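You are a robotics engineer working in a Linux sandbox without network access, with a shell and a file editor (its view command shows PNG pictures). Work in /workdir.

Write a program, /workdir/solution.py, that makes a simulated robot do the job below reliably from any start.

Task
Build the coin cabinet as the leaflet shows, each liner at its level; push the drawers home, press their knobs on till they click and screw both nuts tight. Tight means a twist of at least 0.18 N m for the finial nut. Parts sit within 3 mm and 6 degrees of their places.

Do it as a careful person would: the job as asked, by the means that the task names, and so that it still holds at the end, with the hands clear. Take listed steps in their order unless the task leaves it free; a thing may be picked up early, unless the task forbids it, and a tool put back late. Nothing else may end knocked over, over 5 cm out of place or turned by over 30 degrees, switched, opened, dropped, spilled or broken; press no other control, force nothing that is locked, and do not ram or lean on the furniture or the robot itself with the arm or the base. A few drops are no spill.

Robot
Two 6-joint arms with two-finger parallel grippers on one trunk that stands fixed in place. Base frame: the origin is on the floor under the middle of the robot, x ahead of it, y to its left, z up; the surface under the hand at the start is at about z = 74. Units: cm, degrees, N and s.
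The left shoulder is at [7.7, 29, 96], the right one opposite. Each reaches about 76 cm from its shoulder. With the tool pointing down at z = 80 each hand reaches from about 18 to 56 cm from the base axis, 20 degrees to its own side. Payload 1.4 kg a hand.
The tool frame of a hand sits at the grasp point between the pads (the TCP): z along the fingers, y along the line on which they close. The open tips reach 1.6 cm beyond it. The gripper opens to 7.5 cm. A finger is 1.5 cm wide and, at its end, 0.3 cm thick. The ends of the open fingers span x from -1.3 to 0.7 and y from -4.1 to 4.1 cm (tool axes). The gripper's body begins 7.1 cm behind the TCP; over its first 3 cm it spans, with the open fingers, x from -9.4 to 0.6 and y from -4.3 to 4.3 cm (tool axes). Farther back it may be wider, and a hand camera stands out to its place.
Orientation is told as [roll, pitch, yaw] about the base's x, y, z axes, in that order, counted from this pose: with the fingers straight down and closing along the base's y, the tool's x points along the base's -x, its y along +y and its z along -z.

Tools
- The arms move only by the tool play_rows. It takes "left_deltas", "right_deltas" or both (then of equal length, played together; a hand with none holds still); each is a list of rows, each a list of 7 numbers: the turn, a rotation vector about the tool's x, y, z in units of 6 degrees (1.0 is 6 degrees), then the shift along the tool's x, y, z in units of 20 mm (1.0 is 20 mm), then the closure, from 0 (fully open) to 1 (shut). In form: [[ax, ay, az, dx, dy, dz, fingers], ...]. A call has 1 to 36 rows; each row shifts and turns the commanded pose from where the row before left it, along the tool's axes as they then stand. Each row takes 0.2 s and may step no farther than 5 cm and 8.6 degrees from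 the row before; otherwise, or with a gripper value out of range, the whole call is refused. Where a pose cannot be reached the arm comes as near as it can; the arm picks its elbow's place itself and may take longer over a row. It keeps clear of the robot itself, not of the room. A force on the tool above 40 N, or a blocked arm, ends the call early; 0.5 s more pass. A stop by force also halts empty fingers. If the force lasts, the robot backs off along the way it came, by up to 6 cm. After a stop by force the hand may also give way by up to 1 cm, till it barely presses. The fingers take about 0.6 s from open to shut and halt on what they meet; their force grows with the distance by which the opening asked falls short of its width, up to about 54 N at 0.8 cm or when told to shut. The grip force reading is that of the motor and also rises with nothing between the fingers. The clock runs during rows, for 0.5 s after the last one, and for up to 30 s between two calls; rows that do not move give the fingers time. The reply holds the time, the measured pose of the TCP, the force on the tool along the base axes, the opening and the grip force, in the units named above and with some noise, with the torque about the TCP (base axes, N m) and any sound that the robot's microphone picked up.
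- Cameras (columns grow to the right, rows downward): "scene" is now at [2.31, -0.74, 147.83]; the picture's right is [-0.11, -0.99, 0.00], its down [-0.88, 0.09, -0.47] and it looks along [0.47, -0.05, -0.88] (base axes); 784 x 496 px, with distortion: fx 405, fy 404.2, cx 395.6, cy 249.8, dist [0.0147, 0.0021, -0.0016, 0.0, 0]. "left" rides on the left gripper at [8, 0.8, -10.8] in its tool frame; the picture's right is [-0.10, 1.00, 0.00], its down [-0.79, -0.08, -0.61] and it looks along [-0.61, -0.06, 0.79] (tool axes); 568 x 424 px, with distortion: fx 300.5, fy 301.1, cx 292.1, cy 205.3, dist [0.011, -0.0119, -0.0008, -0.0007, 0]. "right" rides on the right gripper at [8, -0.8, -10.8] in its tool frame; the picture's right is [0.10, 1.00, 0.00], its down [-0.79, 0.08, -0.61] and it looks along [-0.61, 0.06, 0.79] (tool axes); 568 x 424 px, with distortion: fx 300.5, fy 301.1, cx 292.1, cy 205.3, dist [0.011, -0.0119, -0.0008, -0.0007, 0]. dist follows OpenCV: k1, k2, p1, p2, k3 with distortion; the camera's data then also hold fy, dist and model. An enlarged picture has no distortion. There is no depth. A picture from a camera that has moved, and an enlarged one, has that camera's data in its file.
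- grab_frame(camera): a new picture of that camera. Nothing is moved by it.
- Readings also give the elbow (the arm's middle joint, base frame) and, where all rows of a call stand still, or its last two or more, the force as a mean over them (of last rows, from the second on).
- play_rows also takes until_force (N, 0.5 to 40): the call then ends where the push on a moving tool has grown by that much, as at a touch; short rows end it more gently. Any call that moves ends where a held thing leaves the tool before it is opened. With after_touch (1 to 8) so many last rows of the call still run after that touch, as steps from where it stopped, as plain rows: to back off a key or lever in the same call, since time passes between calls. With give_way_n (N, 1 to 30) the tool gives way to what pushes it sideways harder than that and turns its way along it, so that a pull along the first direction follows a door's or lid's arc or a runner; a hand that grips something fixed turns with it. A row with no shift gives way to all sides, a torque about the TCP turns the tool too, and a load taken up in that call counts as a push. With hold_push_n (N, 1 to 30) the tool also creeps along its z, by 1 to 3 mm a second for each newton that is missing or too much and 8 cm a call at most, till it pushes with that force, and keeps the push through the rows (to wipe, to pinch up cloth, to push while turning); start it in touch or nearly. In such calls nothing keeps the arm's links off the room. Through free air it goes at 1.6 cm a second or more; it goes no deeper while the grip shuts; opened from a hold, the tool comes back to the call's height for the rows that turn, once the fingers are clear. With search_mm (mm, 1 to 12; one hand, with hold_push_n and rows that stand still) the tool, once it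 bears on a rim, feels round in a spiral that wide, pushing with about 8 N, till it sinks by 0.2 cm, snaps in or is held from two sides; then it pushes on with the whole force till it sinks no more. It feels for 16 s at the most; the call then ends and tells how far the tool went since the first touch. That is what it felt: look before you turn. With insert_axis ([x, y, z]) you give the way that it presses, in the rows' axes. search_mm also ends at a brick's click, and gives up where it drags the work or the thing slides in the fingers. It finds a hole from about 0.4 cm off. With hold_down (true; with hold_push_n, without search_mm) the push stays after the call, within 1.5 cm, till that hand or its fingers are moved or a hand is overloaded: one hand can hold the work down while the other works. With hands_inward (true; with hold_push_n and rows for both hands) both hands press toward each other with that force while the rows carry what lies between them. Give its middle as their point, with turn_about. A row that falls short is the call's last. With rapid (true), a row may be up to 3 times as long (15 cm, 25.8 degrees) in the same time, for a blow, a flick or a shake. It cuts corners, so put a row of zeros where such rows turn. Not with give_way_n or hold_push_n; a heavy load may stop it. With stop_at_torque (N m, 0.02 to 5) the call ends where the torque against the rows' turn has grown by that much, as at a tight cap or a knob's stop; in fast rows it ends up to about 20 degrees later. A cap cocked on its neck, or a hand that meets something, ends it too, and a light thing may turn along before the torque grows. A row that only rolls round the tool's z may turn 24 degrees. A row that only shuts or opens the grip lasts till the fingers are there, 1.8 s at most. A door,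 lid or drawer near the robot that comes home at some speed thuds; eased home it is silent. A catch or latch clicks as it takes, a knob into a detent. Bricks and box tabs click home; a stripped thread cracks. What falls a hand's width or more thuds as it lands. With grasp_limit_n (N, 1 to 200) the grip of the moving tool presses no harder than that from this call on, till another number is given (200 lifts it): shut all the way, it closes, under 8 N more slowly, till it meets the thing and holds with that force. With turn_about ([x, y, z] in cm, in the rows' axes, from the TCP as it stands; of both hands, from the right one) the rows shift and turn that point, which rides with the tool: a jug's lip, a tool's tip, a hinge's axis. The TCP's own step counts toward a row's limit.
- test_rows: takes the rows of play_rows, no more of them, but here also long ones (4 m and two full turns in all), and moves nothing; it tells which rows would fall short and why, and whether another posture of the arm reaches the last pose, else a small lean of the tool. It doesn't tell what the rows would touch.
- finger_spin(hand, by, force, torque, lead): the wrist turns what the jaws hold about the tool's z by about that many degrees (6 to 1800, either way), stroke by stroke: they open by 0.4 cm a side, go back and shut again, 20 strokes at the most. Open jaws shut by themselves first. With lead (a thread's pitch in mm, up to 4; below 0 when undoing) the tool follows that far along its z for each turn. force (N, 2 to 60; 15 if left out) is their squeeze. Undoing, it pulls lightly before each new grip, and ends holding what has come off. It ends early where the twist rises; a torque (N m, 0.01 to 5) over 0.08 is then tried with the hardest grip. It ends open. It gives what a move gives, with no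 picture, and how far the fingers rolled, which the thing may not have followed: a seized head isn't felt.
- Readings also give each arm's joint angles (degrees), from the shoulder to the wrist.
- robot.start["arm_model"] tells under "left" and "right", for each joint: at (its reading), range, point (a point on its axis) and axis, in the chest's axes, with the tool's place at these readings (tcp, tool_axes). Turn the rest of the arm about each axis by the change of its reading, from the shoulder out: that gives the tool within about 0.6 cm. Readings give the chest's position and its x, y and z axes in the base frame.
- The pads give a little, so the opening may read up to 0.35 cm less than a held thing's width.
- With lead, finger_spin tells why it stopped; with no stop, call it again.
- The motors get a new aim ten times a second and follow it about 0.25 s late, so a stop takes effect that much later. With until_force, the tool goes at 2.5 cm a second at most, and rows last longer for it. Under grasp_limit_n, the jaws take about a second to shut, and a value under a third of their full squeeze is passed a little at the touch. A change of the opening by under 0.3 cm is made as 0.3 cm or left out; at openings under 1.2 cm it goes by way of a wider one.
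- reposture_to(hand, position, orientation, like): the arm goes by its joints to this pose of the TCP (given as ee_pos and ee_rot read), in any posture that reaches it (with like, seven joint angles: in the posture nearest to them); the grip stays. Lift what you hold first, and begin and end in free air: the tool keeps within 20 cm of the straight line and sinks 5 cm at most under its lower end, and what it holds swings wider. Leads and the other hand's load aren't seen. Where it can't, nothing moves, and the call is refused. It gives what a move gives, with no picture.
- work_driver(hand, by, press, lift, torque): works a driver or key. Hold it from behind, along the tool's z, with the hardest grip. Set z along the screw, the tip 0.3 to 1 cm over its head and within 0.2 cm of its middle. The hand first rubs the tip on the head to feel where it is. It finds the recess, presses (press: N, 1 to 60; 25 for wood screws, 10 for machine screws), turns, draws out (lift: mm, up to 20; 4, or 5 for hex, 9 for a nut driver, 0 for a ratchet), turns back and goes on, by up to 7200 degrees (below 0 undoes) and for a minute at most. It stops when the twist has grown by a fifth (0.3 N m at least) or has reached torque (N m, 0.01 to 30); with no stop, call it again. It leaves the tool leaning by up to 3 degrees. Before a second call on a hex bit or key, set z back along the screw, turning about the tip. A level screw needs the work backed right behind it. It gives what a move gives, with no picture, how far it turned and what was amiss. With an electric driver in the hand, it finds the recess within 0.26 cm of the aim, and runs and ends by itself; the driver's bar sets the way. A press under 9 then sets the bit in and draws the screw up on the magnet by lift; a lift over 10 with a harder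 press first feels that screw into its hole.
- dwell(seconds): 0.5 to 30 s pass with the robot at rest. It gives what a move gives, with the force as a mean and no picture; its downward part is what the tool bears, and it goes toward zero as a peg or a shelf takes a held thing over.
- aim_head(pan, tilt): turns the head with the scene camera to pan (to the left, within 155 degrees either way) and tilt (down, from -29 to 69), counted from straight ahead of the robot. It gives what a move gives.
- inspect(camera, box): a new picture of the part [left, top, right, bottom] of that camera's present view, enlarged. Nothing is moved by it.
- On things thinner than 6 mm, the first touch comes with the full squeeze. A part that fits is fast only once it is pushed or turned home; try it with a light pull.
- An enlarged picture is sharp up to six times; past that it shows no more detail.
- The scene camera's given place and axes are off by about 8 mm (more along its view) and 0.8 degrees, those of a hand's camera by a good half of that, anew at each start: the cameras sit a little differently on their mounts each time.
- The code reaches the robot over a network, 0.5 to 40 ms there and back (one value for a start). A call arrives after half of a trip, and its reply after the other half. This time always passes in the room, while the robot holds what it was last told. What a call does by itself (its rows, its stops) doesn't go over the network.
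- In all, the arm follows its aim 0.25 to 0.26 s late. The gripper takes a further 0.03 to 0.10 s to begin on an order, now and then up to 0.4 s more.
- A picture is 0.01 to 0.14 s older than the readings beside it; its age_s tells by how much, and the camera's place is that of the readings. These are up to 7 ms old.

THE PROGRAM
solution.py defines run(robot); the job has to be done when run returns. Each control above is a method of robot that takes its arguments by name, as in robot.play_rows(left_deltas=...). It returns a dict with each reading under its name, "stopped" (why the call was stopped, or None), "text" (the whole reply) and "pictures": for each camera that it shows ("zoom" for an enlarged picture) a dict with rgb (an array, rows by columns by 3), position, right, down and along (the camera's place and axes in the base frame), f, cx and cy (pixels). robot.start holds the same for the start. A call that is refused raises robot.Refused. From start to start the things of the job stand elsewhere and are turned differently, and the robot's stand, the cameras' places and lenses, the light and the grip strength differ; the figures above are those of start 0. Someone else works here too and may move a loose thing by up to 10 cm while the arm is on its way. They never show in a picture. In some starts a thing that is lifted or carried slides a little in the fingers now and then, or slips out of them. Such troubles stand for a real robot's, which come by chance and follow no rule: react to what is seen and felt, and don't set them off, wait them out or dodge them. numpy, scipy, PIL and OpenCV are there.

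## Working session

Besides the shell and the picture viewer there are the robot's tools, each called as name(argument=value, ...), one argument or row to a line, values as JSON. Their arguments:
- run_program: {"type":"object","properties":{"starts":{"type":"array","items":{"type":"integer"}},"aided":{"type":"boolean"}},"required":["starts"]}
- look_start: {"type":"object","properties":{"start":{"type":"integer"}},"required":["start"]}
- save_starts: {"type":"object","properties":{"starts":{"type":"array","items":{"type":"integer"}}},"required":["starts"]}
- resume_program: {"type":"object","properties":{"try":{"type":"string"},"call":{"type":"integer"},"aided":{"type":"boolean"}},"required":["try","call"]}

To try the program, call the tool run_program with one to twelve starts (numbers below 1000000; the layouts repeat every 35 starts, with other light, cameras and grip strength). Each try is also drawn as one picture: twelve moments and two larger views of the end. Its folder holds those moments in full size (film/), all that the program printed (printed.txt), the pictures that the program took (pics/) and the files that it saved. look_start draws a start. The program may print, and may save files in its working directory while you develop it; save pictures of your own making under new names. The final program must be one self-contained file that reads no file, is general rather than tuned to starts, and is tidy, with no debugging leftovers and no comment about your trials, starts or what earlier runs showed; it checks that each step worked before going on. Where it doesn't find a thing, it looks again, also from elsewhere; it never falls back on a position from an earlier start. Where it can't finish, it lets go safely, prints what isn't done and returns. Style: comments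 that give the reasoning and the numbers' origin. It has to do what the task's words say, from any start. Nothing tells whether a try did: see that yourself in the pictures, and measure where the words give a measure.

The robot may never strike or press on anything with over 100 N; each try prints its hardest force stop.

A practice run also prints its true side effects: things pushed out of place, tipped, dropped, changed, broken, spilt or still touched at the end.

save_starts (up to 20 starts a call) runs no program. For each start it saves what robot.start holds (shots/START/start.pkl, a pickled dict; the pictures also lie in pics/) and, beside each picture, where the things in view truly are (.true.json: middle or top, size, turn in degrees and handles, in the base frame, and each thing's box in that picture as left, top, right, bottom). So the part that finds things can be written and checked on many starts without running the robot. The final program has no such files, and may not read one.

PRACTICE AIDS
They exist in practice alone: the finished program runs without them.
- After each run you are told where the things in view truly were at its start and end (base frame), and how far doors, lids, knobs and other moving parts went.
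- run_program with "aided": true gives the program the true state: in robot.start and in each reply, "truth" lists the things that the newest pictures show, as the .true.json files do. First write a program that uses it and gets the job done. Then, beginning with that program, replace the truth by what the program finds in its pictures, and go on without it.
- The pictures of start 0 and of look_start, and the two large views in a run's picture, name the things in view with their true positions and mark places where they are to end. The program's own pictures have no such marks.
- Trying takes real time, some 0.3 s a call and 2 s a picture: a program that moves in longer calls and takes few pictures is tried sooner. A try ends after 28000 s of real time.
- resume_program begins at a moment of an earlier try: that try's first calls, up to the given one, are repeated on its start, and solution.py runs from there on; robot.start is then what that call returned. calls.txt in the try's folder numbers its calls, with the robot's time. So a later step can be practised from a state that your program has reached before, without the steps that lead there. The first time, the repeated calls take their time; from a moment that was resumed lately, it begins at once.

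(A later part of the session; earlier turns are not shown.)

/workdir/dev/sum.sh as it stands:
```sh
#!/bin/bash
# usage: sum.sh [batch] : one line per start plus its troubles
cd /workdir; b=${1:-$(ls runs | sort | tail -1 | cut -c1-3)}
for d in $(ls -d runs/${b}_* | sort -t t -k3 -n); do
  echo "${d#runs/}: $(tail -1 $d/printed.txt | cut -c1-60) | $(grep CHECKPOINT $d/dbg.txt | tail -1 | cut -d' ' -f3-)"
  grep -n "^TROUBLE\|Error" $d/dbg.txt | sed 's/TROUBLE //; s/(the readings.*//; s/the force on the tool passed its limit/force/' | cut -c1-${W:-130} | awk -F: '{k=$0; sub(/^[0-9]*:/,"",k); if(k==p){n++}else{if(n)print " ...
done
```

```bash
cd /workdir; cat src/c_vision.py; dev/sum.sh 043
```

```text
# ---------------------------------------------------------------------------
# Seeing: the known shapes are laid over the pictures and pulled onto the edges in them.
# ---------------------------------------------------------------------------
class Body:
    """A part, a hand or a camera: a pose in its parent's frame and how well that is known."""
    found = True

    def __init__(self, name, shape=None, T=None, cov=None, parent=None):
        self.name, self.shape, self.parent = name, shape, parent
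        self.T = np.eye(4) if T is None else T
        self.cov = spread(1, 3) if cov is None else cov

    @property
    def world(self):
        return self.T if self.parent is None else self.parent.world @ self.T

    def move_to(self, world):
        self.T = world if self.parent is None else inv(self.parent.world) @ world

    def attach(self, parent):
        world, self.parent = self.world, parent
        self.move_to(world)

    def lineage(self):
        return [self] + ([] if self.parent is None else self.parent.lineage())


def camera_pose(picture):
    axes = np.column_stack([picture['right'], picture['down'], picture['along']])
    return pose(picture['position'], Rotation.from_matrix(axes).as_matrix())


class View:
    """One picture with its lens. The camera is a Body, so that a fit can correct it."""

    def __init__(self, picture, camera):
        self.camera = camera
        self.rgb = np.ascontiguousarray(picture['rgb'])
        self.size = np.array(self.rgb.shape[1::-1])
        self.f = np.array([picture['f'], picture.get('fy', picture['f'])], float)
        self.centre = np.array([picture['cx'], picture['cy']], float) + PIXEL_CENTRE
        self.dist = np.array(picture.get('dist', np.zeros(5)), float)
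        # A soft logarithm makes an edge in shadow count like one in the light.
        self.tone = np.log(cv2.GaussianBlur(self.rgb.astype(np.float32), (0, 0), 0.7) + 25.0)
        self.usable = np.zeros(self.rgb.shape[:2], np.uint8)
        self.usable[3:-5, 3:-3] = 1

    def project(self, points):
        """Pixels and depths of points in the base frame."""
        c = at(inv(self.camera.world), points)
        depth = c[..., 2]
        x, y = (np.clip(c[..., i] / np.maximum(depth, 0.1), -2, 2) for i in (0, 1))
        k1, k2, p1, p2, k3 = self.dist
        r2 = np.minimum(x * x + y * y, 2.5)
        radial = 1 + r2 * (k1 + r2 * (k2 + r2 * k3))
        xd = x * radial + 2 * p1 * x * y + p2 * (r2 + 2 * x * x)
        yd = y * radial + p1 * (r2 + 2 * y * y) + 2 * p2 * x * y
        return np.stack([xd, yd], -1) * self.f + self.centre, depth

    def rays(self, pixels):
        K = np.array([[self.f[0], 0, self.centre[0]], [0, self.f[1], self.centre[1]], [0, 0, 1]])
        xy = cv2.undistortPoints(np.asarray(pixels, float).reshape(-1, 1, 2), K, self.dist)[:, 0]
        return unit(np.c_[xy, np.ones(len(xy))]) @ self.camera.world[:3, :3].T

    def on_level(self, pixels, z):
        """Where the rays through these pixels meet the level z."""
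        d, eye = self.rays(pixels), self.camera.world[:3, 3]
        return eye + d * ((z - eye[2]) / d[:, 2:])

    def shows(self, pixels):
        px = np.rint(pixels).astype(int)
        ok = np.all((px >= 0) & (px < self.size), axis=-1)
        px = np.clip(px, 0, self.size - 1)
        return ok & (self.usable[px[..., 1], px[..., 0]] > 0)

    def cover(self, points):
        """Leave out the part of the picture that a solid with these corners takes up."""
        fill_hull(self.usable, self.project(points)[0], 0)

    def cover_balls(self, centres, radii):
        sight = unit(centres - self.camera.world[:3, 3])
        u = unit(np.cross(sight, self.camera.world[:3, 1]))
        angles = np.linspace(0, 2 * np.pi, 10, endpoint=False)[:, None, None]
        pixels, depths = self.project(centres + (1.1 * radii + 0.2)[:, None] * (np.cos(angles) * u + np.sin(angles) * np.cross(sight, u)))
        for k in np.flatnonzero(depths.min(0) > 1):
            fill_hull(self.usable, pixels[:, k], 0)

    def sample(self, image, pixels):
        grid = np.asarray(pixels, np.float32)
        shape = grid.shape[:-1]
        grid = grid.reshape(shape[0], -1, 2)
        out = cv2.remap(image, grid[..., 0], grid[..., 1], cv2.INTER_LINEAR, borderMode=cv2.BORDER_REPLICATE)
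        return out.reshape(shape + image.shape[2:])


def hidden(points, eye, bodies):
    """Which points are cut off from the eye by a solid of one of the bodies."""
    out = np.zeros(len(points), bool)
    start = points + 0.04 * unit(eye - points)
    for body in bodies:
        back = inv(body.world)
        p = at(back, start)
        d = at(back, eye) - p
        d[np.abs(d) < 1e-9] = 1e-9
        lo, hi = body.shape.bounds
        a, b = (lo - p) / d, (hi - p) / d
        near = np.flatnonzero(~out & (np.maximum(np.minimum(a, b).max(1), 0) < np.minimum(np.maximum(a, b).min(1), 1)))
        if len(near):
            p, d = p[near, None], d[near, None]
            a, b = (body.shape.lo + 0.005 - p) / d, (body.shape.hi - 0.005 - p) / d
            out[near] = (np.maximum(np.minimum(a, b).max(2), 0) < np.minimum(np.maximum(a, b).min(2), 1)).any(1)
    return out


class Trace:
    """The visible outline of one body in one view, with the picture's edges across it."""

    def __init__(self, view, body, blockers, reach):
        self.view, self.body, self.reach = view, body, reach
        T, eye = body.world, view.camera.world[:3, 3]
        local, along = body.shape.outline(at(inv(T), eye))
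        points = at(T, local)
        px, depth = view.project(points)
        step = view.project(at(T, local + 0.02 * along))[0] - px
        length = np.linalg.norm(step, axis=1)
        per_cm = view.f[0] / np.maximum(depth, 1)
        # Edges seen end on tell nothing, and samples nearer than 3 pixels tell the same.
        keep = (depth > 2) & view.shows(px) & (length > 0.005 * per_cm)
        share = np.minimum(length / 0.02 * body.shape.step / 3.0, 1)
        keep &= np.diff(np.floor(np.cumsum(share)), prepend=0) > 0
        self.index = np.flatnonzero(keep)
        blockers = [b for b in blockers if b is not body or not isinstance(b.shape, Turned)]
        if len(self.index):
            self.index = self.index[~hidden(points[self.index], eye, blockers)]
        self.local, self.pixels = local[self.index], px[self.index]
        self.noise = np.hypot(EDGE_NOISE, SHAPE_ERROR * per_cm[self.index])
        self.count = len(self.index)
        if self.count:
            tangent = unit(step[self.index])
            self.normal = tangent[:, ::-1] * (1, -1)
            if reach:
                self.read_edges(tangent)

    def read_edges(self, tangent):
        view = self.view
        across = np.arange(-self.reach - 3, self.reach + 4)
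        line = self.pixels[:, None] + across[:, None] * self.normal[:, None]
        strip = line[:, :, None] + np.arange(-2, 3)[:, None] * tangent[:, None, None]
        tone = view.sample(view.tone, strip).mean(2)
        slope = (tone[:, 2:] - tone[:, :-2]) / 2
        grey = slope.mean(2, keepdims=True)
        # A change of hue counts more than one of brightness, which grain and shadows also make.
        power = np.sqrt(grey[..., 0] ** 2 + 2 * ((slope - grey) ** 2).sum(2))
        left, mid, right = power[:, 1:-3], power[:, 2:-2], power[:, 3:-1]
        crisp = mid - 0.7 * np.minimum(power[:, :-4], power[:, 4:])
        peak = (mid > left) & (mid >= right) & view.shows(line[:, 3:-3])
        self.strength = np.where(peak, np.clip((crisp - 0.006) / 0.03, 0, 1), 0)
        self.offset = across[3:-3] + 0.5 * (left - right) / np.minimum(left - 2 * mid + right, -1e-9) * peak

    def moved(self):
        """How far each sample now lies across its edge from where the picture was read."""
        return ((self.view.project(at(self.body.world, self.local))[0] - self.pixels) * self.normal).sum(1)

    def slopes(self, free):
        """Derivatives of moved() by the twists of the free bodies."""
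        view = self.view
        points = at(self.body.world, self.local)
        cam = view.camera.world
        c = at(inv(cam), points)
        n = self.normal * view.f
        g = (np.c_[n, -(n * c[:, :2]).sum(1) / c[:, 2]] / c[:, 2:]) @ cam[:3, :3].T
        J = np.zeros((self.count, 6 * len(free)))
        carried, carrying = self.body.lineage(), view.camera.lineage()
        for i, body in enumerate(free):
            sign = (body in carried) - (body in carrying)
            if sign:
                axes = np.eye(3) if body.parent is None else body.parent.world[:3, :3]
                J[:, 6 * i:6 * i + 6] = sign * np.c_[g @ axes, np.cross(points - body.world[:3, 3], g) @ axes]
        return J

    def match(self, width):
        """Per sample, the way to the likeliest edge within about width pixels, and its weight."""
        way = self.offset - self.moved()[:, None]
        merit = self.strength * np.exp(-0.5 * (way / width) ** 2)
        best = merit.argmax(1)
        rows = np.arange(self.count)
        return way[rows, best], merit[rows, best]

    def commit(self):
        """Forget all edges but the ones on which the samples lie now."""
        way = np.abs(self.offset - self.moved()[:, None]) + 99 * (self.strength == 0)
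        self.strength = self.strength * ((way == way.min(1, keepdims=True)) & (way < 1.2 + self.noise[:, None]))


def coarse_search(traces, free, prior, rng):
    """The twist, drawn from the prior, under which most samples fall on edges."""
    J = np.vstack([t.slopes(free) for t in traces])
    reach = traces[0].reach
    strength = np.vstack([t.strength for t in traces]).astype(np.float32)
    pick = rng.permutation(len(J))[:500]
    J, strength = J[pick], strength[pick]
    root = np.linalg.cholesky(prior)
    # Search along the few directions of the prior that move the outline most.
    _, gain, basis = np.linalg.svd(J @ root / math.sqrt(len(J)), full_matrices=False)
    basis = basis[gain > 0.5]
    if not len(basis):
        return np.zeros(len(prior))
    gain = gain[:len(basis)]
    A = (J @ root @ basis.T).astype(np.float32)
    rows = np.arange(len(J))[:, None] * (2 * reach + 3)
    draws = rng.normal(size=(len(basis), 2500)) * 1.3
    draws[:, 0] = 0
    for width in np.geomspace(max(reach / 8, 1.2), 1.0, 5):
        ridge = np.zeros_like(strength)
        for k in range(-int(3 * width), int(3 * width) + 1):
            moved = np.roll(strength, k, 1)
            moved[:, :max(k, 0)] = moved[:, moved.shape[1] + min(k, 0):] = 0
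            ridge = np.maximum(ridge, moved * math.exp(-0.5 * (k / width) ** 2))
        ridge = np.pad(ridge, ((0, 0), (1, 1))).ravel()
        cols = np.clip(np.rint(A @ draws.astype(np.float32)).astype(int) + reach + 1, 0, 2 * reach + 2)
        score = ridge[rows + cols].mean(0) - 0.002 * (draws ** 2).sum(0)
        elite = draws[:, np.argsort(-score)[:40]]
        draws = np.repeat(elite, 25, 1)
        draws += rng.normal(size=draws.shape) * np.minimum(0.7 * width / gain, 0.6)[:, None]
        draws[:, ::25] = elite
    return root @ basis.T @ elite[:, 0]


def doubt_of(bodies):
    return block_diag(*[b.cov + 1e-12 * np.eye(6) for b in bodies])


def set_poses(bodies, poses):
    for body, T in zip(bodies, poses):
        body.T = T


def nudge_all(bodies, twist):
    for i, body in enumerate(bodies):
        body.T = nudged(body.T, twist[6 * i:6 * i + 6])


def refine(traces, free, start, widths):
    """Least squares on the traces' matches, and on the free bodies' poses as they were at the start.

    Each free body gets its new covariance as .found_cov.
    """
    info = np.linalg.inv(doubt_of(free))
    for width in widths:
        off = np.concatenate([gap(b.T, T) for b, T in zip(free, start)])
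        H, pull = info.copy(), -info @ off
        for t in traces:
            way, weight = t.match(width)
            J = t.slopes(free)
            # Neighbouring samples share their errors: a trace counts as 30 samples at most.
            weight = weight * min(1, 30 / t.count) / t.noise ** 2
            H += J.T @ (J * weight[:, None])
            pull += J.T @ (way * weight)
        nudge_all(free, np.linalg.solve(H, pull))
    cov = np.linalg.inv(H)
    for i, body in enumerate(free):
        body.found_cov = cov[6 * i:6 * i + 6, 6 * i:6 * i + 6]


def fit(views, seen, free, blockers, searches=None, start=None):
    """Correct the poses of the free bodies so that the seen ones lie on the views' edges.

    searches lists pairs like (seen, free) for which a coarse search comes first. The free bodies' doubts
    are counted from start, or else from where they are. Returns the traces.
    """
    rng = np.random.default_rng(0)
    start = start or [b.T for b in free]

    def trace(bodies, reach):
        traces = [Trace(v, b, blockers, reach) for v in views for b in bodies]
        return [t for t in traces if t.count >= 3]

    for shown, moved in [(seen, free)] if searches is None else searches:
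        traces = trace(shown, 0)
        if traces:
            J = np.vstack([t.slopes(moved) for t in traces])
            doubt = np.percentile(np.sqrt(((J @ doubt_of(moved)) * J).sum(1)), 85)
            if doubt > 1.0:
                traces = trace(shown, int(np.clip(3 * doubt + 2, 5, 70)))
                nudge_all(moved, coarse_search(traces, moved, doubt_of(moved), rng))
    for widths in ((2.5, 2.0, 1.5), (1.5, 1.0, 1.0, 0.8, 0.8)):
        traces = trace(seen, 6)
        refine(traces, free, start, widths)
    return traces


def support(traces, bodies):
    """The share of the bodies' visible outline that lies on edges, and the number of samples that do."""
    good = total = 0
    for t in traces:
        if t.body in bodies:
            way, weight = t.match(0.7 + 0.7 * t.noise[:, None])
            good, total = good + int(((np.abs(way) < 0.8 + t.noise) & (weight > 0.15)).sum()), total + t.count
    return good / max(total, 1), good
043_start11: all done | end call 1794 real 3037 t 2361.0
   943:liner 4 the orange liner does not go in 
043_start12: all done | end call 1706 real 2946 t 2339.9
   115:plinth the right arm fell short in row 2 (row 2: the arm would meet the other arm; short by 0.5 cm and 0.0 degrees) 
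043_start13:  | screw 1 call 2159 real 3396 t 2564.5
   181:plinth the plinth does not face the front 
   220:plinth the left arm fell short in row 2 (row 2: the arm would meet the other arm; short by 0.3 cm and 0.0 degrees) 
   290:plinth the right arm fell short in row 18 (row 18: the arm would meet the other arm; short by 0.6 cm and 1.0 degrees) 
   322:plinth the right arm fell short in row 18 (row 18: the arm would meet the other arm; short by 3.2 cm and 3.0 degrees) 
   354:plinth the right arm fell short in row 19 (row 19: the arm would meet the other arm; short by 1.9 cm and 2.0 degrees) 
   735:liner 2 the left arm stopped in row 10 (left hand): the held thing left the tool; the commanded pose is now the measured one 
   1416:knob 3 the knob 4 does not go in 
   1652:knob 4 the knob 2 is not seen in its place 
   1867:AttributeError: 'NoneType' object has no attribute 'name'
043_start14: all done | end call 1700 real 2871 t 2234.1
   389:drawer 1 the left arm stopped in row 1 (left hand): force at 40 N 
043_start15: all done | end call 1748 real 2962 t 2294.0
   500:liner 2 the right arm cannot reach there 
   666:liner 3 the blue liner is not where or as it was 
   1446:board the right arm cannot reach there 
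043_start16: not done: nut 2 | end call 1715 real 2822 t 2078.8
   1305:nut 1 the right arm stopped in row 5 (right hand): the held thing left the tool; the commanded pose is now the measured one 
   1325:nut 1 the right arm stopped in row 6 (right hand): the held thing left the tool; the commanded pose is now the measured one 
   1367:nut 1 the nut 1 is not where or as it was 
   1447:nut 2 no hand can bring the nut 1 to its place 
     +1
   1488:nut 2 the nut 1 is not where or as it was 
   1494:nut 2 no hand can bring the nut 1 to its place 
     +4
043_start17: all done | end call 1795 real 3167 t 2361.6
   1026:knob 3 the knob 1 is not where or as it was 
   1225:knob 4 the knob 2 does not go in 
043_start18: all done | end call 1726 real 2993 t 2236.9
   404:liner 1 the green liner is not where or as it was 
   627:liner 2 the red liner is not where or as it was 
   1216:knob 3 the knob 3 is not where or as it was 
043_start19: not done: knob 4 | end call 1911 real 3303 t 2425.2
   855:liner 4 the orange liner does not go in 
   911:drawer 4 the fingers missed the drawer 4 
   1061:knob 1 the knob 1 is not where or as it was 
   1151:knob 2 the knob 1 is not where or as it was 
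   1169:knob 2 the knob 3 is not where or as it was 
   1426:knob 4 the knob 1 or its place is not seen 
   1596:knob 4 the knob 1 is not where or as it was 
     +5
   2505:knob 4 the knob 1 is not found 
043_start20: all done | end call 1838 real 3332 t 2485.4
   905:knob 1 the knob 1 is not where or as it was 
   1207:knob 3 the knob 4 does not go in 
043_start21: all done | end call 1529 real 2645 t 2075.9
   445:liner 2 the red liner has slipped out of the right hand 
   447:liner 2 the left arm stopped in row 1 (right hand): the held thing left the tool; the commanded pose is now the measured one 
   724:liner 4 the right arm stopped in row 6 (right hand): the held thing left the tool; the commanded pose is now the measured one 
   1025:knob 4 the knob 1 is not where or as it was 
043_start22: not done: back | end call 438 real 789 t 507.7
   302:back the back or its place is not seen 
     +7
```

```bash
cd /workdir; cat src/f_plan.py src/d_kin.py src/e_find.py; cat dev/ck.py; cat dev/mk.sh
```

```text
# ---------------------------------------------------------------------------
# Keeping clear: the arm is a cloud of balls (x, y, z, radius), the room a set of boxes.
# The hand's sizes come from the data sheet and from its outline in the head's camera.
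# ---------------------------------------------------------------------------
FULL_OPENING, FINGERTIP = 7.5, 1.6
# A finger is a wedge with a flat inner face. Per z of the tool: x from, x to, thickness.
FINGER = np.array([(-6.5, -9.4, 1.0, 2.7), (-5, -9.2, 0.9, 2.4), (-4, -6.2, 0.85, 2.0), (-3, -4.6, 0.8, 1.5),
                   (-1.5, -3.2, 0.72, 0.9), (0, -2.1, 0.68, 0.55), (FINGERTIP, -0.8, 0.65, 0.3)])
TRAVEL_MARGIN = 1.3     # cm; the soft arm trails its path by up to a centimetre
JOINT_REACH = np.array([0.75, 0.75, 0.65, 0.4, 0.3, 0.2])    # cm that a degree of each joint moves the hand


def finger_balls():
    balls = []
    for z in 1.45 - np.cumsum(np.r_[0, np.linspace(0.3, 0.8, 14)]):
        lo, hi, thickness = (np.interp(z, FINGER[:, 0], FINGER[:, k]) for k in (1, 2, 3))
        r = thickness / 2
        balls += [(x, r, z, r) for x in spaced(lo + r, hi - r, max(0.5, 1.5 * r))]
        if r > 0.4:
            balls += [(x, thickness - 0.2, z, 0.2) for x in (lo + 0.2, hi - 0.2)]
    return np.array(balls)


def palm_balls():
    rail = [(x, y, -7.5, 1.25) for x in spaced(-8.5, 0.2, 1.5) for y in spaced(-3.6, 3.6, 1.5)]
    motor = [(-4.4, 0, z, 3.1) for z in (-10.5, -12.5, -14.5)] + [(-8.2, y, -9.6, 1.7) for y in both(0.7)]
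    camera = [(x, 0, -12.3, 1.9) for x in (0, 2.2, 4.4, 6.6)] + [(9.0, y, -12.1, 2.1) for y in both(0.8)]
    return np.array(rail + motor + camera)


FINGER_BALLS, PALM_BALLS = finger_balls(), palm_balls()
# The links' balls as weights on the skeleton's points, and their radii with a margin.
LINK_WEIGHTS = np.vstack([np.linspace(a, b, n + 1)[1:] for a, b, n in zip(np.eye(5), np.eye(5)[1:], (6, 7, 2, 1))])
LINK_RADII = np.repeat([5.0, 4.8, 4.2, 4.0], (6, 7, 2, 1))
# The robot's own parts: the plate that carries the arms, the head's mast and the arms' feet. The robot cuts
# a move short where these balls round the hand would meet them; the sizes are those that test_rows tells.
PLATE, MAST = ((-25, 16.5), both(43.6), (79, 86.5)), ((-10, 9), both(9), (60, 155))
TRUNK = Body('trunk', slab(*PLATE))
for spans in (MAST, ((-1, 13), (23, 37), (86, 103)), ((-1, 13), (-37, -23), (86, 103))):
    TRUNK.shape.solid(*spans)
GUARD_BALLS = np.array([(x, k * y, z, r) for k in both(1) for x, y, z, r in (
    (0, 3.6, 1.8, 1.2), (-1.1, 3.4, -2, 2.6), (-0.6, 5.1, -5.5, 2.2), (-7.2, 4.1, -6.6, 3.2), (-4.5, 0, -11.8, 2.8), (8.4, 0, -12, 2.1))])


def hand_balls(opening):
    finger = FINGER_BALLS + (0, opening / 2, 0, 0)
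    return np.vstack([finger, finger * (1, -1, 1, 1), PALM_BALLS])


def skin(body, frame):
    """Points on the faces of the body's boxes, as balls in the given frame."""
    points = []
    for lo, hi in zip(body.shape.lo, body.shape.hi):
        grid = np.stack(np.meshgrid(*[spaced(a, b, 1.2) for a, b in zip(lo, hi)]), -1).reshape(-1, 3)
        points.append(grid[((grid == lo) | (grid == hi)).any(1)])
    points = at(inv(frame) @ body.world, np.vstack(points))
    return np.c_[points, np.zeros(len(points))]


def placed(balls, T):
    """The balls' centres at each of the poses, as (poses, balls, 3)."""
    return balls[:, :3] @ np.swapaxes(T[:, :3, :3], 1, 2) + T[:, None, :3, 3]


def clearance(centres, radii, bodies, cap=TRAVEL_MARGIN):
    """For each set of centres, the least gap between its balls and the bodies, up to cap."""
    points, radius = centres.reshape(-1, 3), np.tile(radii, len(centres))
    low, high = np.ascontiguousarray(points.T) - radius - cap, np.ascontiguousarray(points.T) + radius + cap
    lowest, highest = low.min(1), high.max(1)
    gaps = np.full(len(points), cap)
    for body in bodies:
        T = body.world
        box = at(T, body.shape.corners)
        lo, hi = box.min(0), box.max(0)
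        if np.all(lowest < hi) and np.all(highest > lo):
            near = np.flatnonzero(np.all(low < hi[:, None], 0) & np.all(high > lo[:, None], 0))
            if len(near):
                distance = box_distance(at(inv(T), points[near]), body.shape.lo, body.shape.hi).min(1)
                gaps[near] = np.minimum(gaps[near], distance - radius[near])
    return gaps.reshape(centres.shape[:2]).min(1)


class Limb:
    """An arm's geometry, with what the cameras have shown about the errors of its readings.

    The errors are a twist of the arm's base (cm, radians), a fixed offset of each joint and a
    second offset of each that changes as the arm moves (degrees). Postures are readings.
    """
    DRIFT = np.array([0.08, 0.12, 0.12, 0.35, 0.35, 0.35])

    def __init__(self, side):
        self.side, self.base = side, np.array([6.0, 30.0 * side, 96.0])
        self.errors = np.zeros(18)
        self.doubt = block_diag(spread((1.2, 1.2, 0.6), 0.8), np.diag(np.r_[[0.5] * 3, [2.5] * 3, self.DRIFT] ** 2))
        self.q, self.opening, self.other = np.zeros(6), FULL_OPENING, None
        # After mishaps: how much more room the trunk is given (cm), and the postures in which they came about.
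        self.shyness, self.taboos = 0.0, []

    def mounting(self, errors):
        return nudged(pose(self.base), errors[:6]) @ pose(-self.base)

    def forward(self, q, errors=None):
        """The skeleton's points and the tool's pose as they truly are at the readings q."""
        errors = self.errors if errors is None else errors
        joints, T = skeleton(q + errors[6:12] + errors[12:], self.base)
        return at(self.mounting(errors), joints), self.mounting(errors) @ T

    def backward(self, T):
        return posture(inv(self.mounting(self.errors)) @ T, self.base, self.errors[6:12] + self.errors[12:])

    def balls(self):
        """The whole arm where it is now, without the small balls of the fingers' upper corners."""
        joints, T = self.forward(self.q)
        hand = hand_balls(self.opening)
        hand = hand[hand[:, 3] != 0.2]
        return np.vstack([at(T, hand[:, :3]), LINK_WEIGHTS @ joints]), np.r_[hand[:, 3], LINK_RADII]

    def room(self, q, bodies, opening, cargo=None, wary=True):
        """The clearance at each posture from the bodies and, if wary, from the other arm."""
        joints, T = self.forward(q)
        hand = hand_balls(opening) if cargo is None else np.vstack([hand_balls(opening), cargo])
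        centres, radii = np.hstack([placed(hand, T), LINK_WEIGHTS @ joints]), np.r_[hand[:, 3], LINK_RADII]
        room = np.minimum(clearance(centres, radii, bodies), clearance(placed(GUARD_BALLS, T), GUARD_BALLS[:, 3] + self.shyness, [TRUNK]))
        if wary:
            theirs, sizes = self.other.balls()
            reach = radii + sizes.max() + TRAVEL_MARGIN
            i, j = np.nonzero(np.all((centres > theirs.min(0) - reach[:, None]) & (centres < theirs.max(0) + reach[:, None]), 2))
            if len(i):
                np.minimum.at(room, i, (cdist(centres[i, j], theirs) - sizes).min(1) - radii[j] - 0.7)
        return room

    def unlucky(self, q):
        """How much each posture is like those in which the present step has failed, 1 for each that it equals."""
        return sum(np.exp(-np.sum(((q - taboo) / (10, 10, 10, 20, 20, 20)) ** 2, -1)) for taboo in self.taboos) + 0 * q[..., 0]

    def route(self, goal, bodies, opening, cargo=None, upright=None):
        """Postures that lead from here to the goal through free air, or None.

        upright is a direction in the tool's frame that has to stay within 25 degrees of straight up.
        """
        ends = np.array([self.q, goal])
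        end_places, end_room = self.forward(ends)[1][:, :3, 3], self.room(ends, bodies, opening, cargo)

        def free(q):
            T = self.forward(q)[1]
            # The full margin is asked for only away from the two ends, which may be tight.
            need = np.minimum((end_room + slope * cdist(T[:, :3, 3], end_places)).min(1), margin) - 0.05
            level = upright is None or (T[:, 2, :3] @ upright > math.cos(math.radians(25)))
            return (self.room(q, bodies, opening, cargo) >= need) & level

        def advance(a, b):
            """The farthest posture on the way from a to b that can be come to, and whether it is b."""
            q = spaced(a * JOINT_REACH, b * JOINT_REACH, 0.8) / JOINT_REACH
            for i in range(1, len(q), 12):
                good = free(q[i:i + 12])
                if not good.all():
                    return q[max(0, i + good.argmin() - 3)], False
            return b, True

        def grow(tree, target):
            """A tree is a list of ways from its root; the one that ends nearest to the target is carried on."""
            way = tree[cdist([target * JOINT_REACH], [w[-1] * JOINT_REACH for w in tree]).argmin()]
            end, arrived = advance(way[-1], target)
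            if np.abs(end - way[-1]).max() > 0.1:
                tree += [way + [(way[-1] + end) / 2], way + [(way[-1] + end) / 2, end]]
                way = tree[-1]
            return way, arrived

        def sample(scatter):
            """A posture near the straight way, with the hand drawn back and raised."""
            while True:
                q = ends[0] + np.clip(rng.uniform(-0.3, 1.3), 0, 1) * (ends[1] - ends[0]) + scatter * rng.normal(size=6)
                T = self.forward(q)[1]
                if upright is not None:
                    T[:3, :3] = shortest_turn(T[:3, :3] @ upright, EZ) @ T[:3, :3]
                inward = unit((self.base - T[:3, 3]) * (1, 1, 0))
                q, slack = self.backward(shifted(T, rng.random(3) ** 2 @ [22 * EZ, -10 * T[:3, 2], 15 * inward]))
                if slack > 2 or rng.random() < 0.02:
                    return np.clip(q, JOINT_LOW + 2, JOINT_HIGH - 2)

        slope, margin = 0.2, TRAVEL_MARGIN
        if advance(*ends)[1]:
            return ends
        # Two trees grow from the ends, by turns toward a random posture and toward each other.
        rng, trees = np.random.default_rng(0), [[[q]] for q in ends]
        for i in range(600):
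            if i == 80:
                slope, margin = 0.05, 0.7 * TRAVEL_MARGIN
            mine = grow(trees[i % 2], sample(min(i / 6, 25)))[0]
            theirs, met = grow(trees[1 - i % 2], mine[-1])
            if met:
                rest, way = (mine + theirs[::-1])[::1 - 2 * (i % 2)], [ends[0]]
                while len(rest) > 1:
                    rest = rest[next(k for k in range(len(rest) - 1, 0, -1) if k == 1 or advance(rest[0], rest[k])[1]):]
                    way.append(rest[0])
                return np.array(way)
        return None
# ---------------------------------------------------------------------------
# The arm's geometry, reduced from robot.start["arm_model"]. Joint vectors here are
# (azimuth, shoulder, elbow, wrist pitch, wrist yaw, roll) in degrees, the last two
# counted from a straight wrist with the camera under it. All functions take many at once.
# ---------------------------------------------------------------------------
SHOULDER_OUT, UPPER_ARM, FOREARM, FOREARM_BEND, WRIST_LINK = 2.0, 26.4, 25.22, 13.76, 7.4
TCP_FROM_WRIST = np.array([4.4, 0.0, 16.64])
JOINT_LOW = np.array([-100, -88, 2, -88, -88, -118.0])
JOINT_HIGH = np.array([100, 118, 175, 88, 88, 118.0])


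def skeleton(q, base):
    """Shoulder, elbow, forearm's end, wrist centre and wrist motor as (..., 5, 3), and the tool's pose."""
    azimuth, shoulder, elbow, pitch, yaw, roll = np.moveaxis(np.radians(q), -1, 0)[..., None]
    out = np.cos(azimuth) * EX + np.sin(azimuth) * EY
    across = np.cos(azimuth) * EY - np.sin(azimuth) * EX

    def leaning(angle):
        return np.sin(angle) * out + np.cos(angle) * EZ

    link, under = leaning(shoulder + elbow + pitch), leaning(shoulder + elbow + pitch + np.pi / 2)
    steps = [base + SHOULDER_OUT * out, UPPER_ARM * leaning(shoulder),
             FOREARM * leaning(shoulder + elbow - math.radians(FOREARM_BEND)), WRIST_LINK * link, -4.5 * under]
    joints = np.cumsum(np.stack(steps, -2), -2)
    z = np.cos(yaw) * link + np.sin(yaw) * across
    side = np.cos(yaw) * across - np.sin(yaw) * link
    T = np.zeros(np.shape(q)[:-1] + (4, 4))
    T[..., :3, 0] = np.cos(roll) * under + np.sin(roll) * side
    T[..., :3, 1] = np.cos(roll) * side - np.sin(roll) * under
    T[..., :3, 2] = z
    T[..., :3, 3] = joints[..., 3, :] + T[..., :3, :3] @ TCP_FROM_WRIST
    T[..., 3, 3] = 1
    return joints, T


def posture(T, base, offsets=0):
    """Joint readings for tool poses, and how many degrees they keep from the limits (< 0: beyond)."""
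    x, z = T[..., :3, 0], T[..., :3, 2]
    wrist = T[..., :3, 3] - T[..., :3, :3] @ TCP_FROM_WRIST - base
    azimuth = np.arctan2(wrist[..., 1], wrist[..., 0])
    c, s = np.cos(azimuth), np.sin(azimuth)
    yaw = np.arcsin(np.clip(c * z[..., 1] - s * z[..., 0], -1, 1))
    lean = np.arctan2(c * z[..., 0] + s * z[..., 1], z[..., 2]) % (2 * np.pi)
    x_out, x_across = c * x[..., 0] + s * x[..., 1], c * x[..., 1] - s * x[..., 0]
    x_link = np.sin(lean) * x_out + np.cos(lean) * x[..., 2]
    roll = np.arctan2(np.cos(yaw) * x_across - np.sin(yaw) * x_link, np.cos(lean) * x_out - np.sin(lean) * x[..., 2])
    r = np.hypot(wrist[..., 0], wrist[..., 1]) - SHOULDER_OUT - WRIST_LINK * np.sin(lean)
    h = wrist[..., 2] - WRIST_LINK * np.cos(lean)
    cos_bend = (r * r + h * h - UPPER_ARM ** 2 - FOREARM ** 2) / (2 * UPPER_ARM * FOREARM)
    bend = np.arccos(np.clip(cos_bend, -1, 1))
    shoulder = np.arctan2(r, h) - np.arctan2(FOREARM * np.sin(bend), UPPER_ARM + FOREARM * np.cos(bend))
    elbow = bend + math.radians(FOREARM_BEND)
    q = np.degrees(np.stack([azimuth, shoulder, elbow, lean - shoulder - elbow, yaw, roll], -1)) - offsets
    slack = np.minimum(q - JOINT_LOW, JOINT_HIGH - q).min(-1)
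    # Near full stretch a centimetre of reach counts like 5 degrees of a joint.
    return q, np.minimum(slack, 5 * (UPPER_ARM + FOREARM - np.hypot(r, h)))


def line(A, B, step=1.0, angle=5.0):
    """Poses from A (left out) straight to B, no farther apart than step (cm) and angle."""
    distance, turned = apart(A, B)
    n = max(1, math.ceil(distance / step), math.ceil(turned / angle))
    d = gap(B, A)
    return [nudged(A, d * i / n) for i in range(1, n + 1)]
# ---------------------------------------------------------------------------
# Finding things with no idea where they are: the head's pictures are redrawn as seen from
# straight above, and each part's upper face is tried at every place and turn.
# ---------------------------------------------------------------------------
MAP_CORNER, MAP_SIZE, MAP_STEP, POOL = np.array([12.0, -64.0]), (720, 1280), 0.1, 4
# Colours as log(red / green), log(blue / green) and log(green), less those of the table top,
# which takes out the light's and the camera's cast.
COLOURS = {'mahogany': (0.37, 0.0, -0.72), 'tray': (-0.13, 0.2, 0.0), 'green': (-0.76, -0.05, -0.27),
           'red': (0.73, 0.19, -0.9), 'blue': (-0.53, 0.75, -0.57), 'orange': (0.34, -0.47, -0.38)}
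# For each kind: the height of the face that is searched for, and its colour.
FACES = {'left tray': (TRAY_HEIGHT, 'tray'), 'right tray': (TRAY_HEIGHT, 'tray'), 'plinth': (PLINTH_HEIGHT, 'mahogany'),
         'top': (TOP_THICKNESS, 'mahogany'), 'left side': (SIDE_HEIGHT, 'mahogany'), 'right side': (SIDE_HEIGHT, 'mahogany'),
         'back': (11.5, None), 'drawer': (1.2, None), 'board': (4.0, 'mahogany'),
         **{colour: (0.55, colour) for colour in WELL_RADII}}


def log_colour(rgb):
    red, green, blue = np.moveaxis(np.log(np.asarray(rgb, np.float32) + 4), -1, 0)
    return np.stack([red - green, blue - green, green], -1)


def likeness(colour, name):
    return np.exp(-0.5 * (((colour - np.float32(COLOURS[name])) / np.float32((0.1, 0.1, 0.5))) ** 2).sum(-1))


def cell_of(xy):
    return (np.asarray(xy)[..., :2] - MAP_CORNER) / MAP_STEP


def fill_hull(image, pixels, value=1):
    """Paint the convex hull of (column, row) points."""
    hull = cv2.convexHull(np.rint(np.clip(pixels, -5000, 5000) * 8).astype(np.int32))
    cv2.fillConvexPoly(image, hull, value, cv2.LINE_8, 3)


class Overview:
    """The head camera's pictures of the whole table, coarsest first."""

    def __init__(self, views):
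        self.views, self.eye = views, views[0].camera.world[:3, 3]
        self.maps, self.table = {}, 0
        colour = self.from_above(TABLE_Z)[::5, ::5].reshape(-1, 3)
        wood = (colour[:, 0] > 0.15) & (colour[:, 0] < 0.55) & (colour[:, 1] < -0.25) & (colour[:, 2] > 4.2)
        self.maps, self.table = {}, np.median(colour[wood], 0)

    def from_above(self, level):
        level = round(level, 1)
        if level not in self.maps:
            # The way from the table into a picture is smooth: it is worked out at every 8th cell.
            cells = np.moveaxis(np.mgrid[3.5:MAP_SIZE[0]:8, 3.5:MAP_SIZE[1]:8], 0, -1)
            points = np.dstack([cells * MAP_STEP + MAP_CORNER, np.full(cells.shape[:2], level)])
            rgb = np.zeros(MAP_SIZE + (3,), np.uint8)
            for view in self.views:
                pixels = cv2.resize(view.project(points)[0].astype(np.float32), MAP_SIZE[::-1])
                shown = cv2.remap(view.usable, pixels, None, cv2.INTER_NEAREST) > 0
                np.copyto(rgb, view.sample(view.rgb, pixels), where=shown[..., None])
            self.maps[level] = np.where(rgb.any(2, keepdims=True), log_colour(rgb) - self.table, np.float32(0))
        return self.maps[level]

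    def flattened(self, points, level):
        """The cells, as (column, row), on which points fall in the view from above."""
        return cell_of(self.eye + (points - self.eye) * ((level - self.eye[2]) / (points[:, 2:] - self.eye[2])))[:, ::-1]

    def layers(self, level, material):
        """Pooled maps of edges in 8 directions, then of the material, then of its absence."""
        colour = self.from_above(level)
        smooth = cv2.GaussianBlur(colour * np.float32((1.5, 1.5, 1)), (0, 0), 1.0)
        dx, dy = (cv2.Sobel(smooth, -1, *order, scale=1 / 8) for order in ((0, 1), (1, 0)))
        xx, yy, xy = ((a * b) @ np.ones(3, np.float32) for a, b in ((dx, dx), (dy, dy), (dx, dy)))
        layers = []
        for k in range(8):
            c, s = math.cos(k * np.pi / 8), math.sin(k * np.pi / 8)
            across, along = s * s * xx - 2 * s * c * xy + c * c * yy, c * c * xx + 2 * s * c * xy + s * s * yy
            edge = np.clip((np.sqrt(np.abs(across)) - np.sqrt(np.abs(along)) - 0.015) / 0.04, 0, 1)
            layers.append(cv2.dilate(edge, np.ones((7, 7))))
        like = cv2.blur(likeness(colour, material), (5, 5)) if material else 0 * xx
        return np.rint(100 * np.array(layers + [like, 1 - like])[:, ::POOL, ::POOL]).astype(np.int16)

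    def guesses(self, kind, foot, yaws, count, near=None):
        """The poses at which the kind's upper face matches best, within near = (point, radius)."""
        shape, (height, material) = SHAPES[kind], FACES[kind]
        on_face = np.flatnonzero(np.abs(shape.points[:, 2] - height) < 1e-6)
        on_face = on_face[np.linspace(0, len(on_face) - 1, 90).astype(int)]
        lo, hi = shape.points[on_face, :2].min(0), shape.points[on_face, :2].max(0)
        inset = np.minimum(0.8, (hi - lo) / 2)
        rim = np.array([(a, b) for a in np.linspace(0, 1, 9) for b in np.linspace(0, 1, 9) if {a, b} & {0, 1}])
        spots = np.vstack([shape.points[on_face, :2], lo + inset + rim * (hi - lo - 2 * inset), lo - 0.8 + rim * (hi - lo + 1.6)])
        headings = np.arctan2(shape.along[on_face, 1], shape.along[on_face, 0])
        pad = 66
        layers = np.pad(self.layers(foot + height, material), ((0, 0), (pad, pad), (pad, pad)))
        rows, columns = np.array(MAP_SIZE) // POOL
        scores = np.zeros((len(yaws), rows, columns), np.int16)
        for score, yaw in zip(scores, np.radians(yaws)):
            cells = np.rint(spots @ turn(yaw * EZ)[:2, :2].T / (MAP_STEP * POOL)).astype(int) + pad
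            which = np.r_[np.rint((headings + yaw) * 8 / np.pi).astype(int) % 8, [8] * len(rim), [9] * len(rim)]
            for k, (i, j) in zip(which, cells):
                score += layers[k, i:i + rows, j:j + columns]
        places = np.moveaxis(np.mgrid[:rows, :columns], 0, -1) * MAP_STEP * POOL + MAP_CORNER
        if near is not None:
            scores[:, np.linalg.norm(places - near[0][:2], axis=-1) > near[1]] = 0
        found = []
        for _ in range(count):
            k, i, j = np.unravel_index(scores.argmax(), scores.shape)
            found.append(flat_pose(*places[i, j], foot, yaws[k]))
            scores[np.abs(wrap(yaws - yaws[k])) < 15, max(i - 4, 0):i + 5, max(j - 4, 0):j + 5] = 0
        return found

    def coloured(self, part):
        """Whether a liner has its own colour; the other parts are told apart by their shapes."""
        if part.kind not in WELL_RADII:
            return True
        spots = [(x, y, 0.55) for x in (-3.5, -0.8, 0.8, 3.5) for y in (-4.5, -1.7, 1.7, 4.5)]
        view = self.views[0]
        colour = log_colour(view.sample(view.rgb, view.project(at(part.world, spots))[0])) - self.table
        return max(WELL_RADII, key=lambda name: likeness(colour, name).sum()) == part.kind

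    def brass(self, level, known):
        """How much each cell looks like brass: as red as the table, far less blue, not dark, and none of the known bodies."""
        colour = cv2.GaussianBlur(self.from_above(level), (0, 0), 0.8)
        mask = np.clip((-colour[..., 1] - 0.15) / 0.2, 0, 1) * np.clip((0.3 - colour[..., 0]) / 0.08, 0, 1)
        mask *= colour[..., 2] > -1.2
        # The glints are white; they lie inside the patches.
        mask = cv2.morphologyEx(mask, cv2.MORPH_CLOSE, cv2.getStructuringElement(cv2.MORPH_ELLIPSE, (7, 7)))
        for body in known:
            for lo, hi in zip(body.shape.lo, body.shape.hi):
                fill_hull(mask, self.flattened(at(body.world, corners(lo - 0.1, hi + 0.1)), level), 0)
        return mask

    def silhouette(self, body, level, corner, size):
        patch = np.zeros(size, np.float32)
        ring = np.array([(math.cos(a), math.sin(a), 0) for a in np.linspace(0, 2 * np.pi, 16, endpoint=False)])
        rings = [self.flattened(at(body.world, r * ring + z * EZ), level) - corner[::-1] for z, r in body.shape.profile]
        for a, b in zip(rings, rings[1:]):
            fill_hull(patch, np.vstack([a, b]))
        return patch

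    def explain(self, mask, level, body):
        """Shift a round part onto the brass near it. Returns how well they agree, from 0 to 1."""
        corner = np.rint(self.flattened(at(body.T, [(0, 0, 0.8)]), level)[0, ::-1]).astype(int) - 30
        patch = self.silhouette(body, level, corner, (61, 61))
        window = cv2.getRectSubPix(mask, (77, 77), tuple(float(c) for c in corner[::-1] + 30))
        # Brass just outside of the silhouette speaks against it as much as a gap inside.
        halo = cv2.dilate(patch, cv2.getStructuringElement(cv2.MORPH_ELLIPSE, (13, 13))) - patch
        inside, outside = (cv2.matchTemplate(window, image, cv2.TM_CCORR) for image in (patch, halo))
        _, agreement, _, (j, i) = cv2.minMaxLoc(inside / (patch.sum() + outside))
        body.T = shifted(body.T, (np.array([i, j, 8]) - 8) * MAP_STEP)
        return agreement


def sheet_corners(view, table):
    """The leaflet's corners in the picture, clockwise from the top left: the topmost large white patch."""
    colour = log_colour(cv2.blur(view.rgb, (2, 2))) - table
    white = (colour[..., 1] > 0.25) & (colour[..., 2] > -0.1) & (np.abs(colour[..., 0] + 0.15) < 0.2) & (view.usable > 0)
    white = cv2.morphologyEx(white.astype(np.uint8), cv2.MORPH_OPEN, np.ones((3, 3)))
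    outlines = cv2.findContours(cv2.dilate(white, np.ones((2, 2))), cv2.RETR_EXTERNAL, cv2.CHAIN_APPROX_SIMPLE)[0]
    large = [o for o in outlines if cv2.contourArea(o) > 3000]
    if not large:
        return None
    hull = cv2.convexHull(min(large, key=lambda o: o[:, 0, 1].min()))
    quad = cv2.approxPolyN(hull.astype(np.float32), 4).reshape(4, 2)
    return quad[np.argsort(np.arctan2(*(quad - quad.mean(0)).T[::-1]))]


# The leaflet is an A3 sheet that leans back by 30 degrees. The parts boxes of its steps 4 to 7
# show each level's liner at these places, in cm from the top left corner.
SHEET, SHEET_LEAN = (42.0, 29.7), 30
LINER_ICONS = ((29.2, 3.9), (37.3, 3.9), (4.9, 12.6), (13.0, 12.6))


def liner_order(view, quad):
    """The liners' colours from the lowest drawer up; quad holds the sheet's corners in the view."""
    H = cv2.getPerspectiveTransform(np.float32([(0, 0), (1, 0), (1, 1), (0, 1)]) * np.float32(SHEET), np.float32(quad))
    # Hue and strength of the printed colours against the white paper, as in log_colour.
    prints = {'green': (-0.7, -0.2), 'red': (1.0, 0.0), 'blue': (-0.5, 0.55), 'orange': (0.55, -0.7)}
    match = []
    for icon in LINER_ICONS:
        spots = np.dstack(np.meshgrid(np.linspace(-1.1, 0.9, 21), np.linspace(-0.8, 0.8, 17))) + icon
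        colour = log_colour(view.sample(view.rgb, cv2.perspectiveTransform(spots, H))).reshape(-1, 3)
        tint = colour[:, :2] - np.median(colour[:, :2], 0)
        tint = tint[np.argsort(-np.linalg.norm(tint, axis=1))[:25]].mean(0)
        match.append(unit(list(prints.values())) @ unit(tint))
    levels, colours = linear_sum_assignment(match, maximize=True)
    sure = np.array(match)[levels, colours].min() > 0.6
    return [list(prints)[k] for k in colours] if sure else None
# offline: load a checkpoint.  usage: exec(open('dev/ck.py').read()); J=load('runs/..../ck_x.pkl')
import glob,os,sys
exec(open('/workdir/src/0_head.py').read())
RESUME='';STOP='';SNAPS=0
os.makedirs('/tmp/ck',exist_ok=True); os.chdir('/tmp/ck')
exec(open('/workdir/dev/prelude.py').read()); os.chdir('/workdir')
for f in sorted(glob.glob('/workdir/src/[a-z]*.py')): exec(compile(open(f).read(),f,'exec'))
def log(*a): print(*a)
class _R: calls=0
def load(p):
    job,_=_U(open(p,'rb')).load(); job.grips=grip_table(); job.false_leads=getattr(job,'false_leads',[]); return job
def look(p):
    job,(arms,views,focus)=_U(open(p,'rb')).load(); job.false_leads=getattr(job,'false_leads',[]); return job,arms,views,focus
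def show(views,bodies,things,sc=1,name='a'):
    ims=[_draw(v,bodies,things) for v in views]; h=max(i.shape[0] for i in ims)
    cv2.imwrite(f'/workdir/v/{name}.jpg',cv2.resize(np.hstack([np.pad(i,((0,h-i.shape[0]),(0,0),(0,0))) for i in ims]),None,fx=sc,fy=sc,interpolation=cv2.INTER_AREA),[1,92])
D=np.array((1,1,1,57.3,57.3,57.3))
import json
def pic(path):
    d=json.load(open(path[:-4]+'.json')); d=d.get('camera',d) if isinstance(d.get('camera'),dict) else d
    d['rgb']=cv2.imread(path)[...,::-1].copy(); return d
def pics(run,kind=''): return sorted(glob.glob(f'/workdir/runs/{run}/pics/*{kind}.png'),key=lambda f:int(os.path.basename(f).split('_')[0]))
def why(J,a,stops,G,bodies,N=6):
    s0=ease(a,stops,G); s1=ease(a,stops,G,bodies); print(a.name,'joints ok',np.isfinite(s0).sum(),'%.1f'%s0.max(),'room ok',np.isfinite(s1).sum(),'%.1f'%s1.max()); out=[]
    for i,j in np.array(np.unravel_index(np.argsort(-s0.ravel())[:150],s0.shape)).T:
        if np.isfinite(s0[i,j]):
            T=stops[i].T@G[j].T; Ts=[drawn_back(T,G[j].back*k) for k in (0,.5,1)]+[shifted(T,stops[i].out*k) for k in (.5,1)]; q=a.backward(np.array(Ts))[0]
            out.append((a.room(q,bodies,G[j].width+.8,wary=False).min(),i,j,q,T))
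    for room,i,j,q,T in sorted(out,key=lambda e:-e[0])[:N]:
        tr=clearance(placed(GUARD_BALLS,a.forward(q)[1]),GUARD_BALLS[:,3],[TRUNK]).min()
        k=TRUNK.shape; TRUNK.shape=slab((0,1),(0,1),(0,1))
        r={b.name:round(float(a.room(q,[b],G[j].width+.8,wary=False).min()),2) for b in bodies}; TRUNK.shape=k
        print('  ',round(s0[i,j],1),'g%d'%j,'z',T[:3,2],'x',T[:3,0],'trunk %.2f'%tr,q[0].round(),{k:v for k,v in r.items() if v<0.2})
def kseat(J,i):
    d=J.drawers[i]; return Seat(lambda: d.world @ pose((0, 0, KNOB_HOLE), rot(EY, -90)),{}, (PIN_LENGTH,), air=0.6)
def snaps(run,a,b):
    L=open(f'/workdir/runs/{run}/dbg.txt').read().split('=== CHECKPOINT '); import re as _re
    on=False; out=[]
    for blk in L:
        if blk.startswith(b+' call'): break
        on=on or blk.startswith(a+' call')
        if on: out+=[int(x) for x in _re.findall(r'look #(\d+)',blk)]
    return out
def redo(run,n):
    global log,snap,dump
    J,arms,views,focus=look(f'/workdir/runs/{run}/s/{n:03d}.pkl'); J.views=views; k=log; log=lambda *a:None
    J.ok=J.measure(arms,focus); log=k; return J,arms,views,focus
def rectify(v,T,ys,zs,ppc=50):
    Y,Z=np.meshgrid(np.arange(ys[1],ys[0],-1/ppc),np.arange(zs[1],zs[0],-1/ppc)); px=v.project(at(T,np.dstack([0*Y,Y,Z])))[0]
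    return v.sample(v.rgb,px)[...,::-1]
#!/bin/bash
# usage: [RESUME=runs/x/ck_y.pkl] [STOP=step] [SNAPS=0] mk.sh : development build
cd /workdir
{ cat src/0_head.py; echo "RESUME='${RESUME:+/workdir/$RESUME}'; STOP='$STOP'; RESTEP='$RESTEP'; SNAPS=${SNAPS:-1}"; cat dev/prelude.py; for f in src/[a-z]*.py; do echo; echo; cat $f; done; [ -n "$EXTRA" ] && cat $EXTRA; } > solution.py
python3 -c "import ast;ast.parse(open('solution.py').read())"
```

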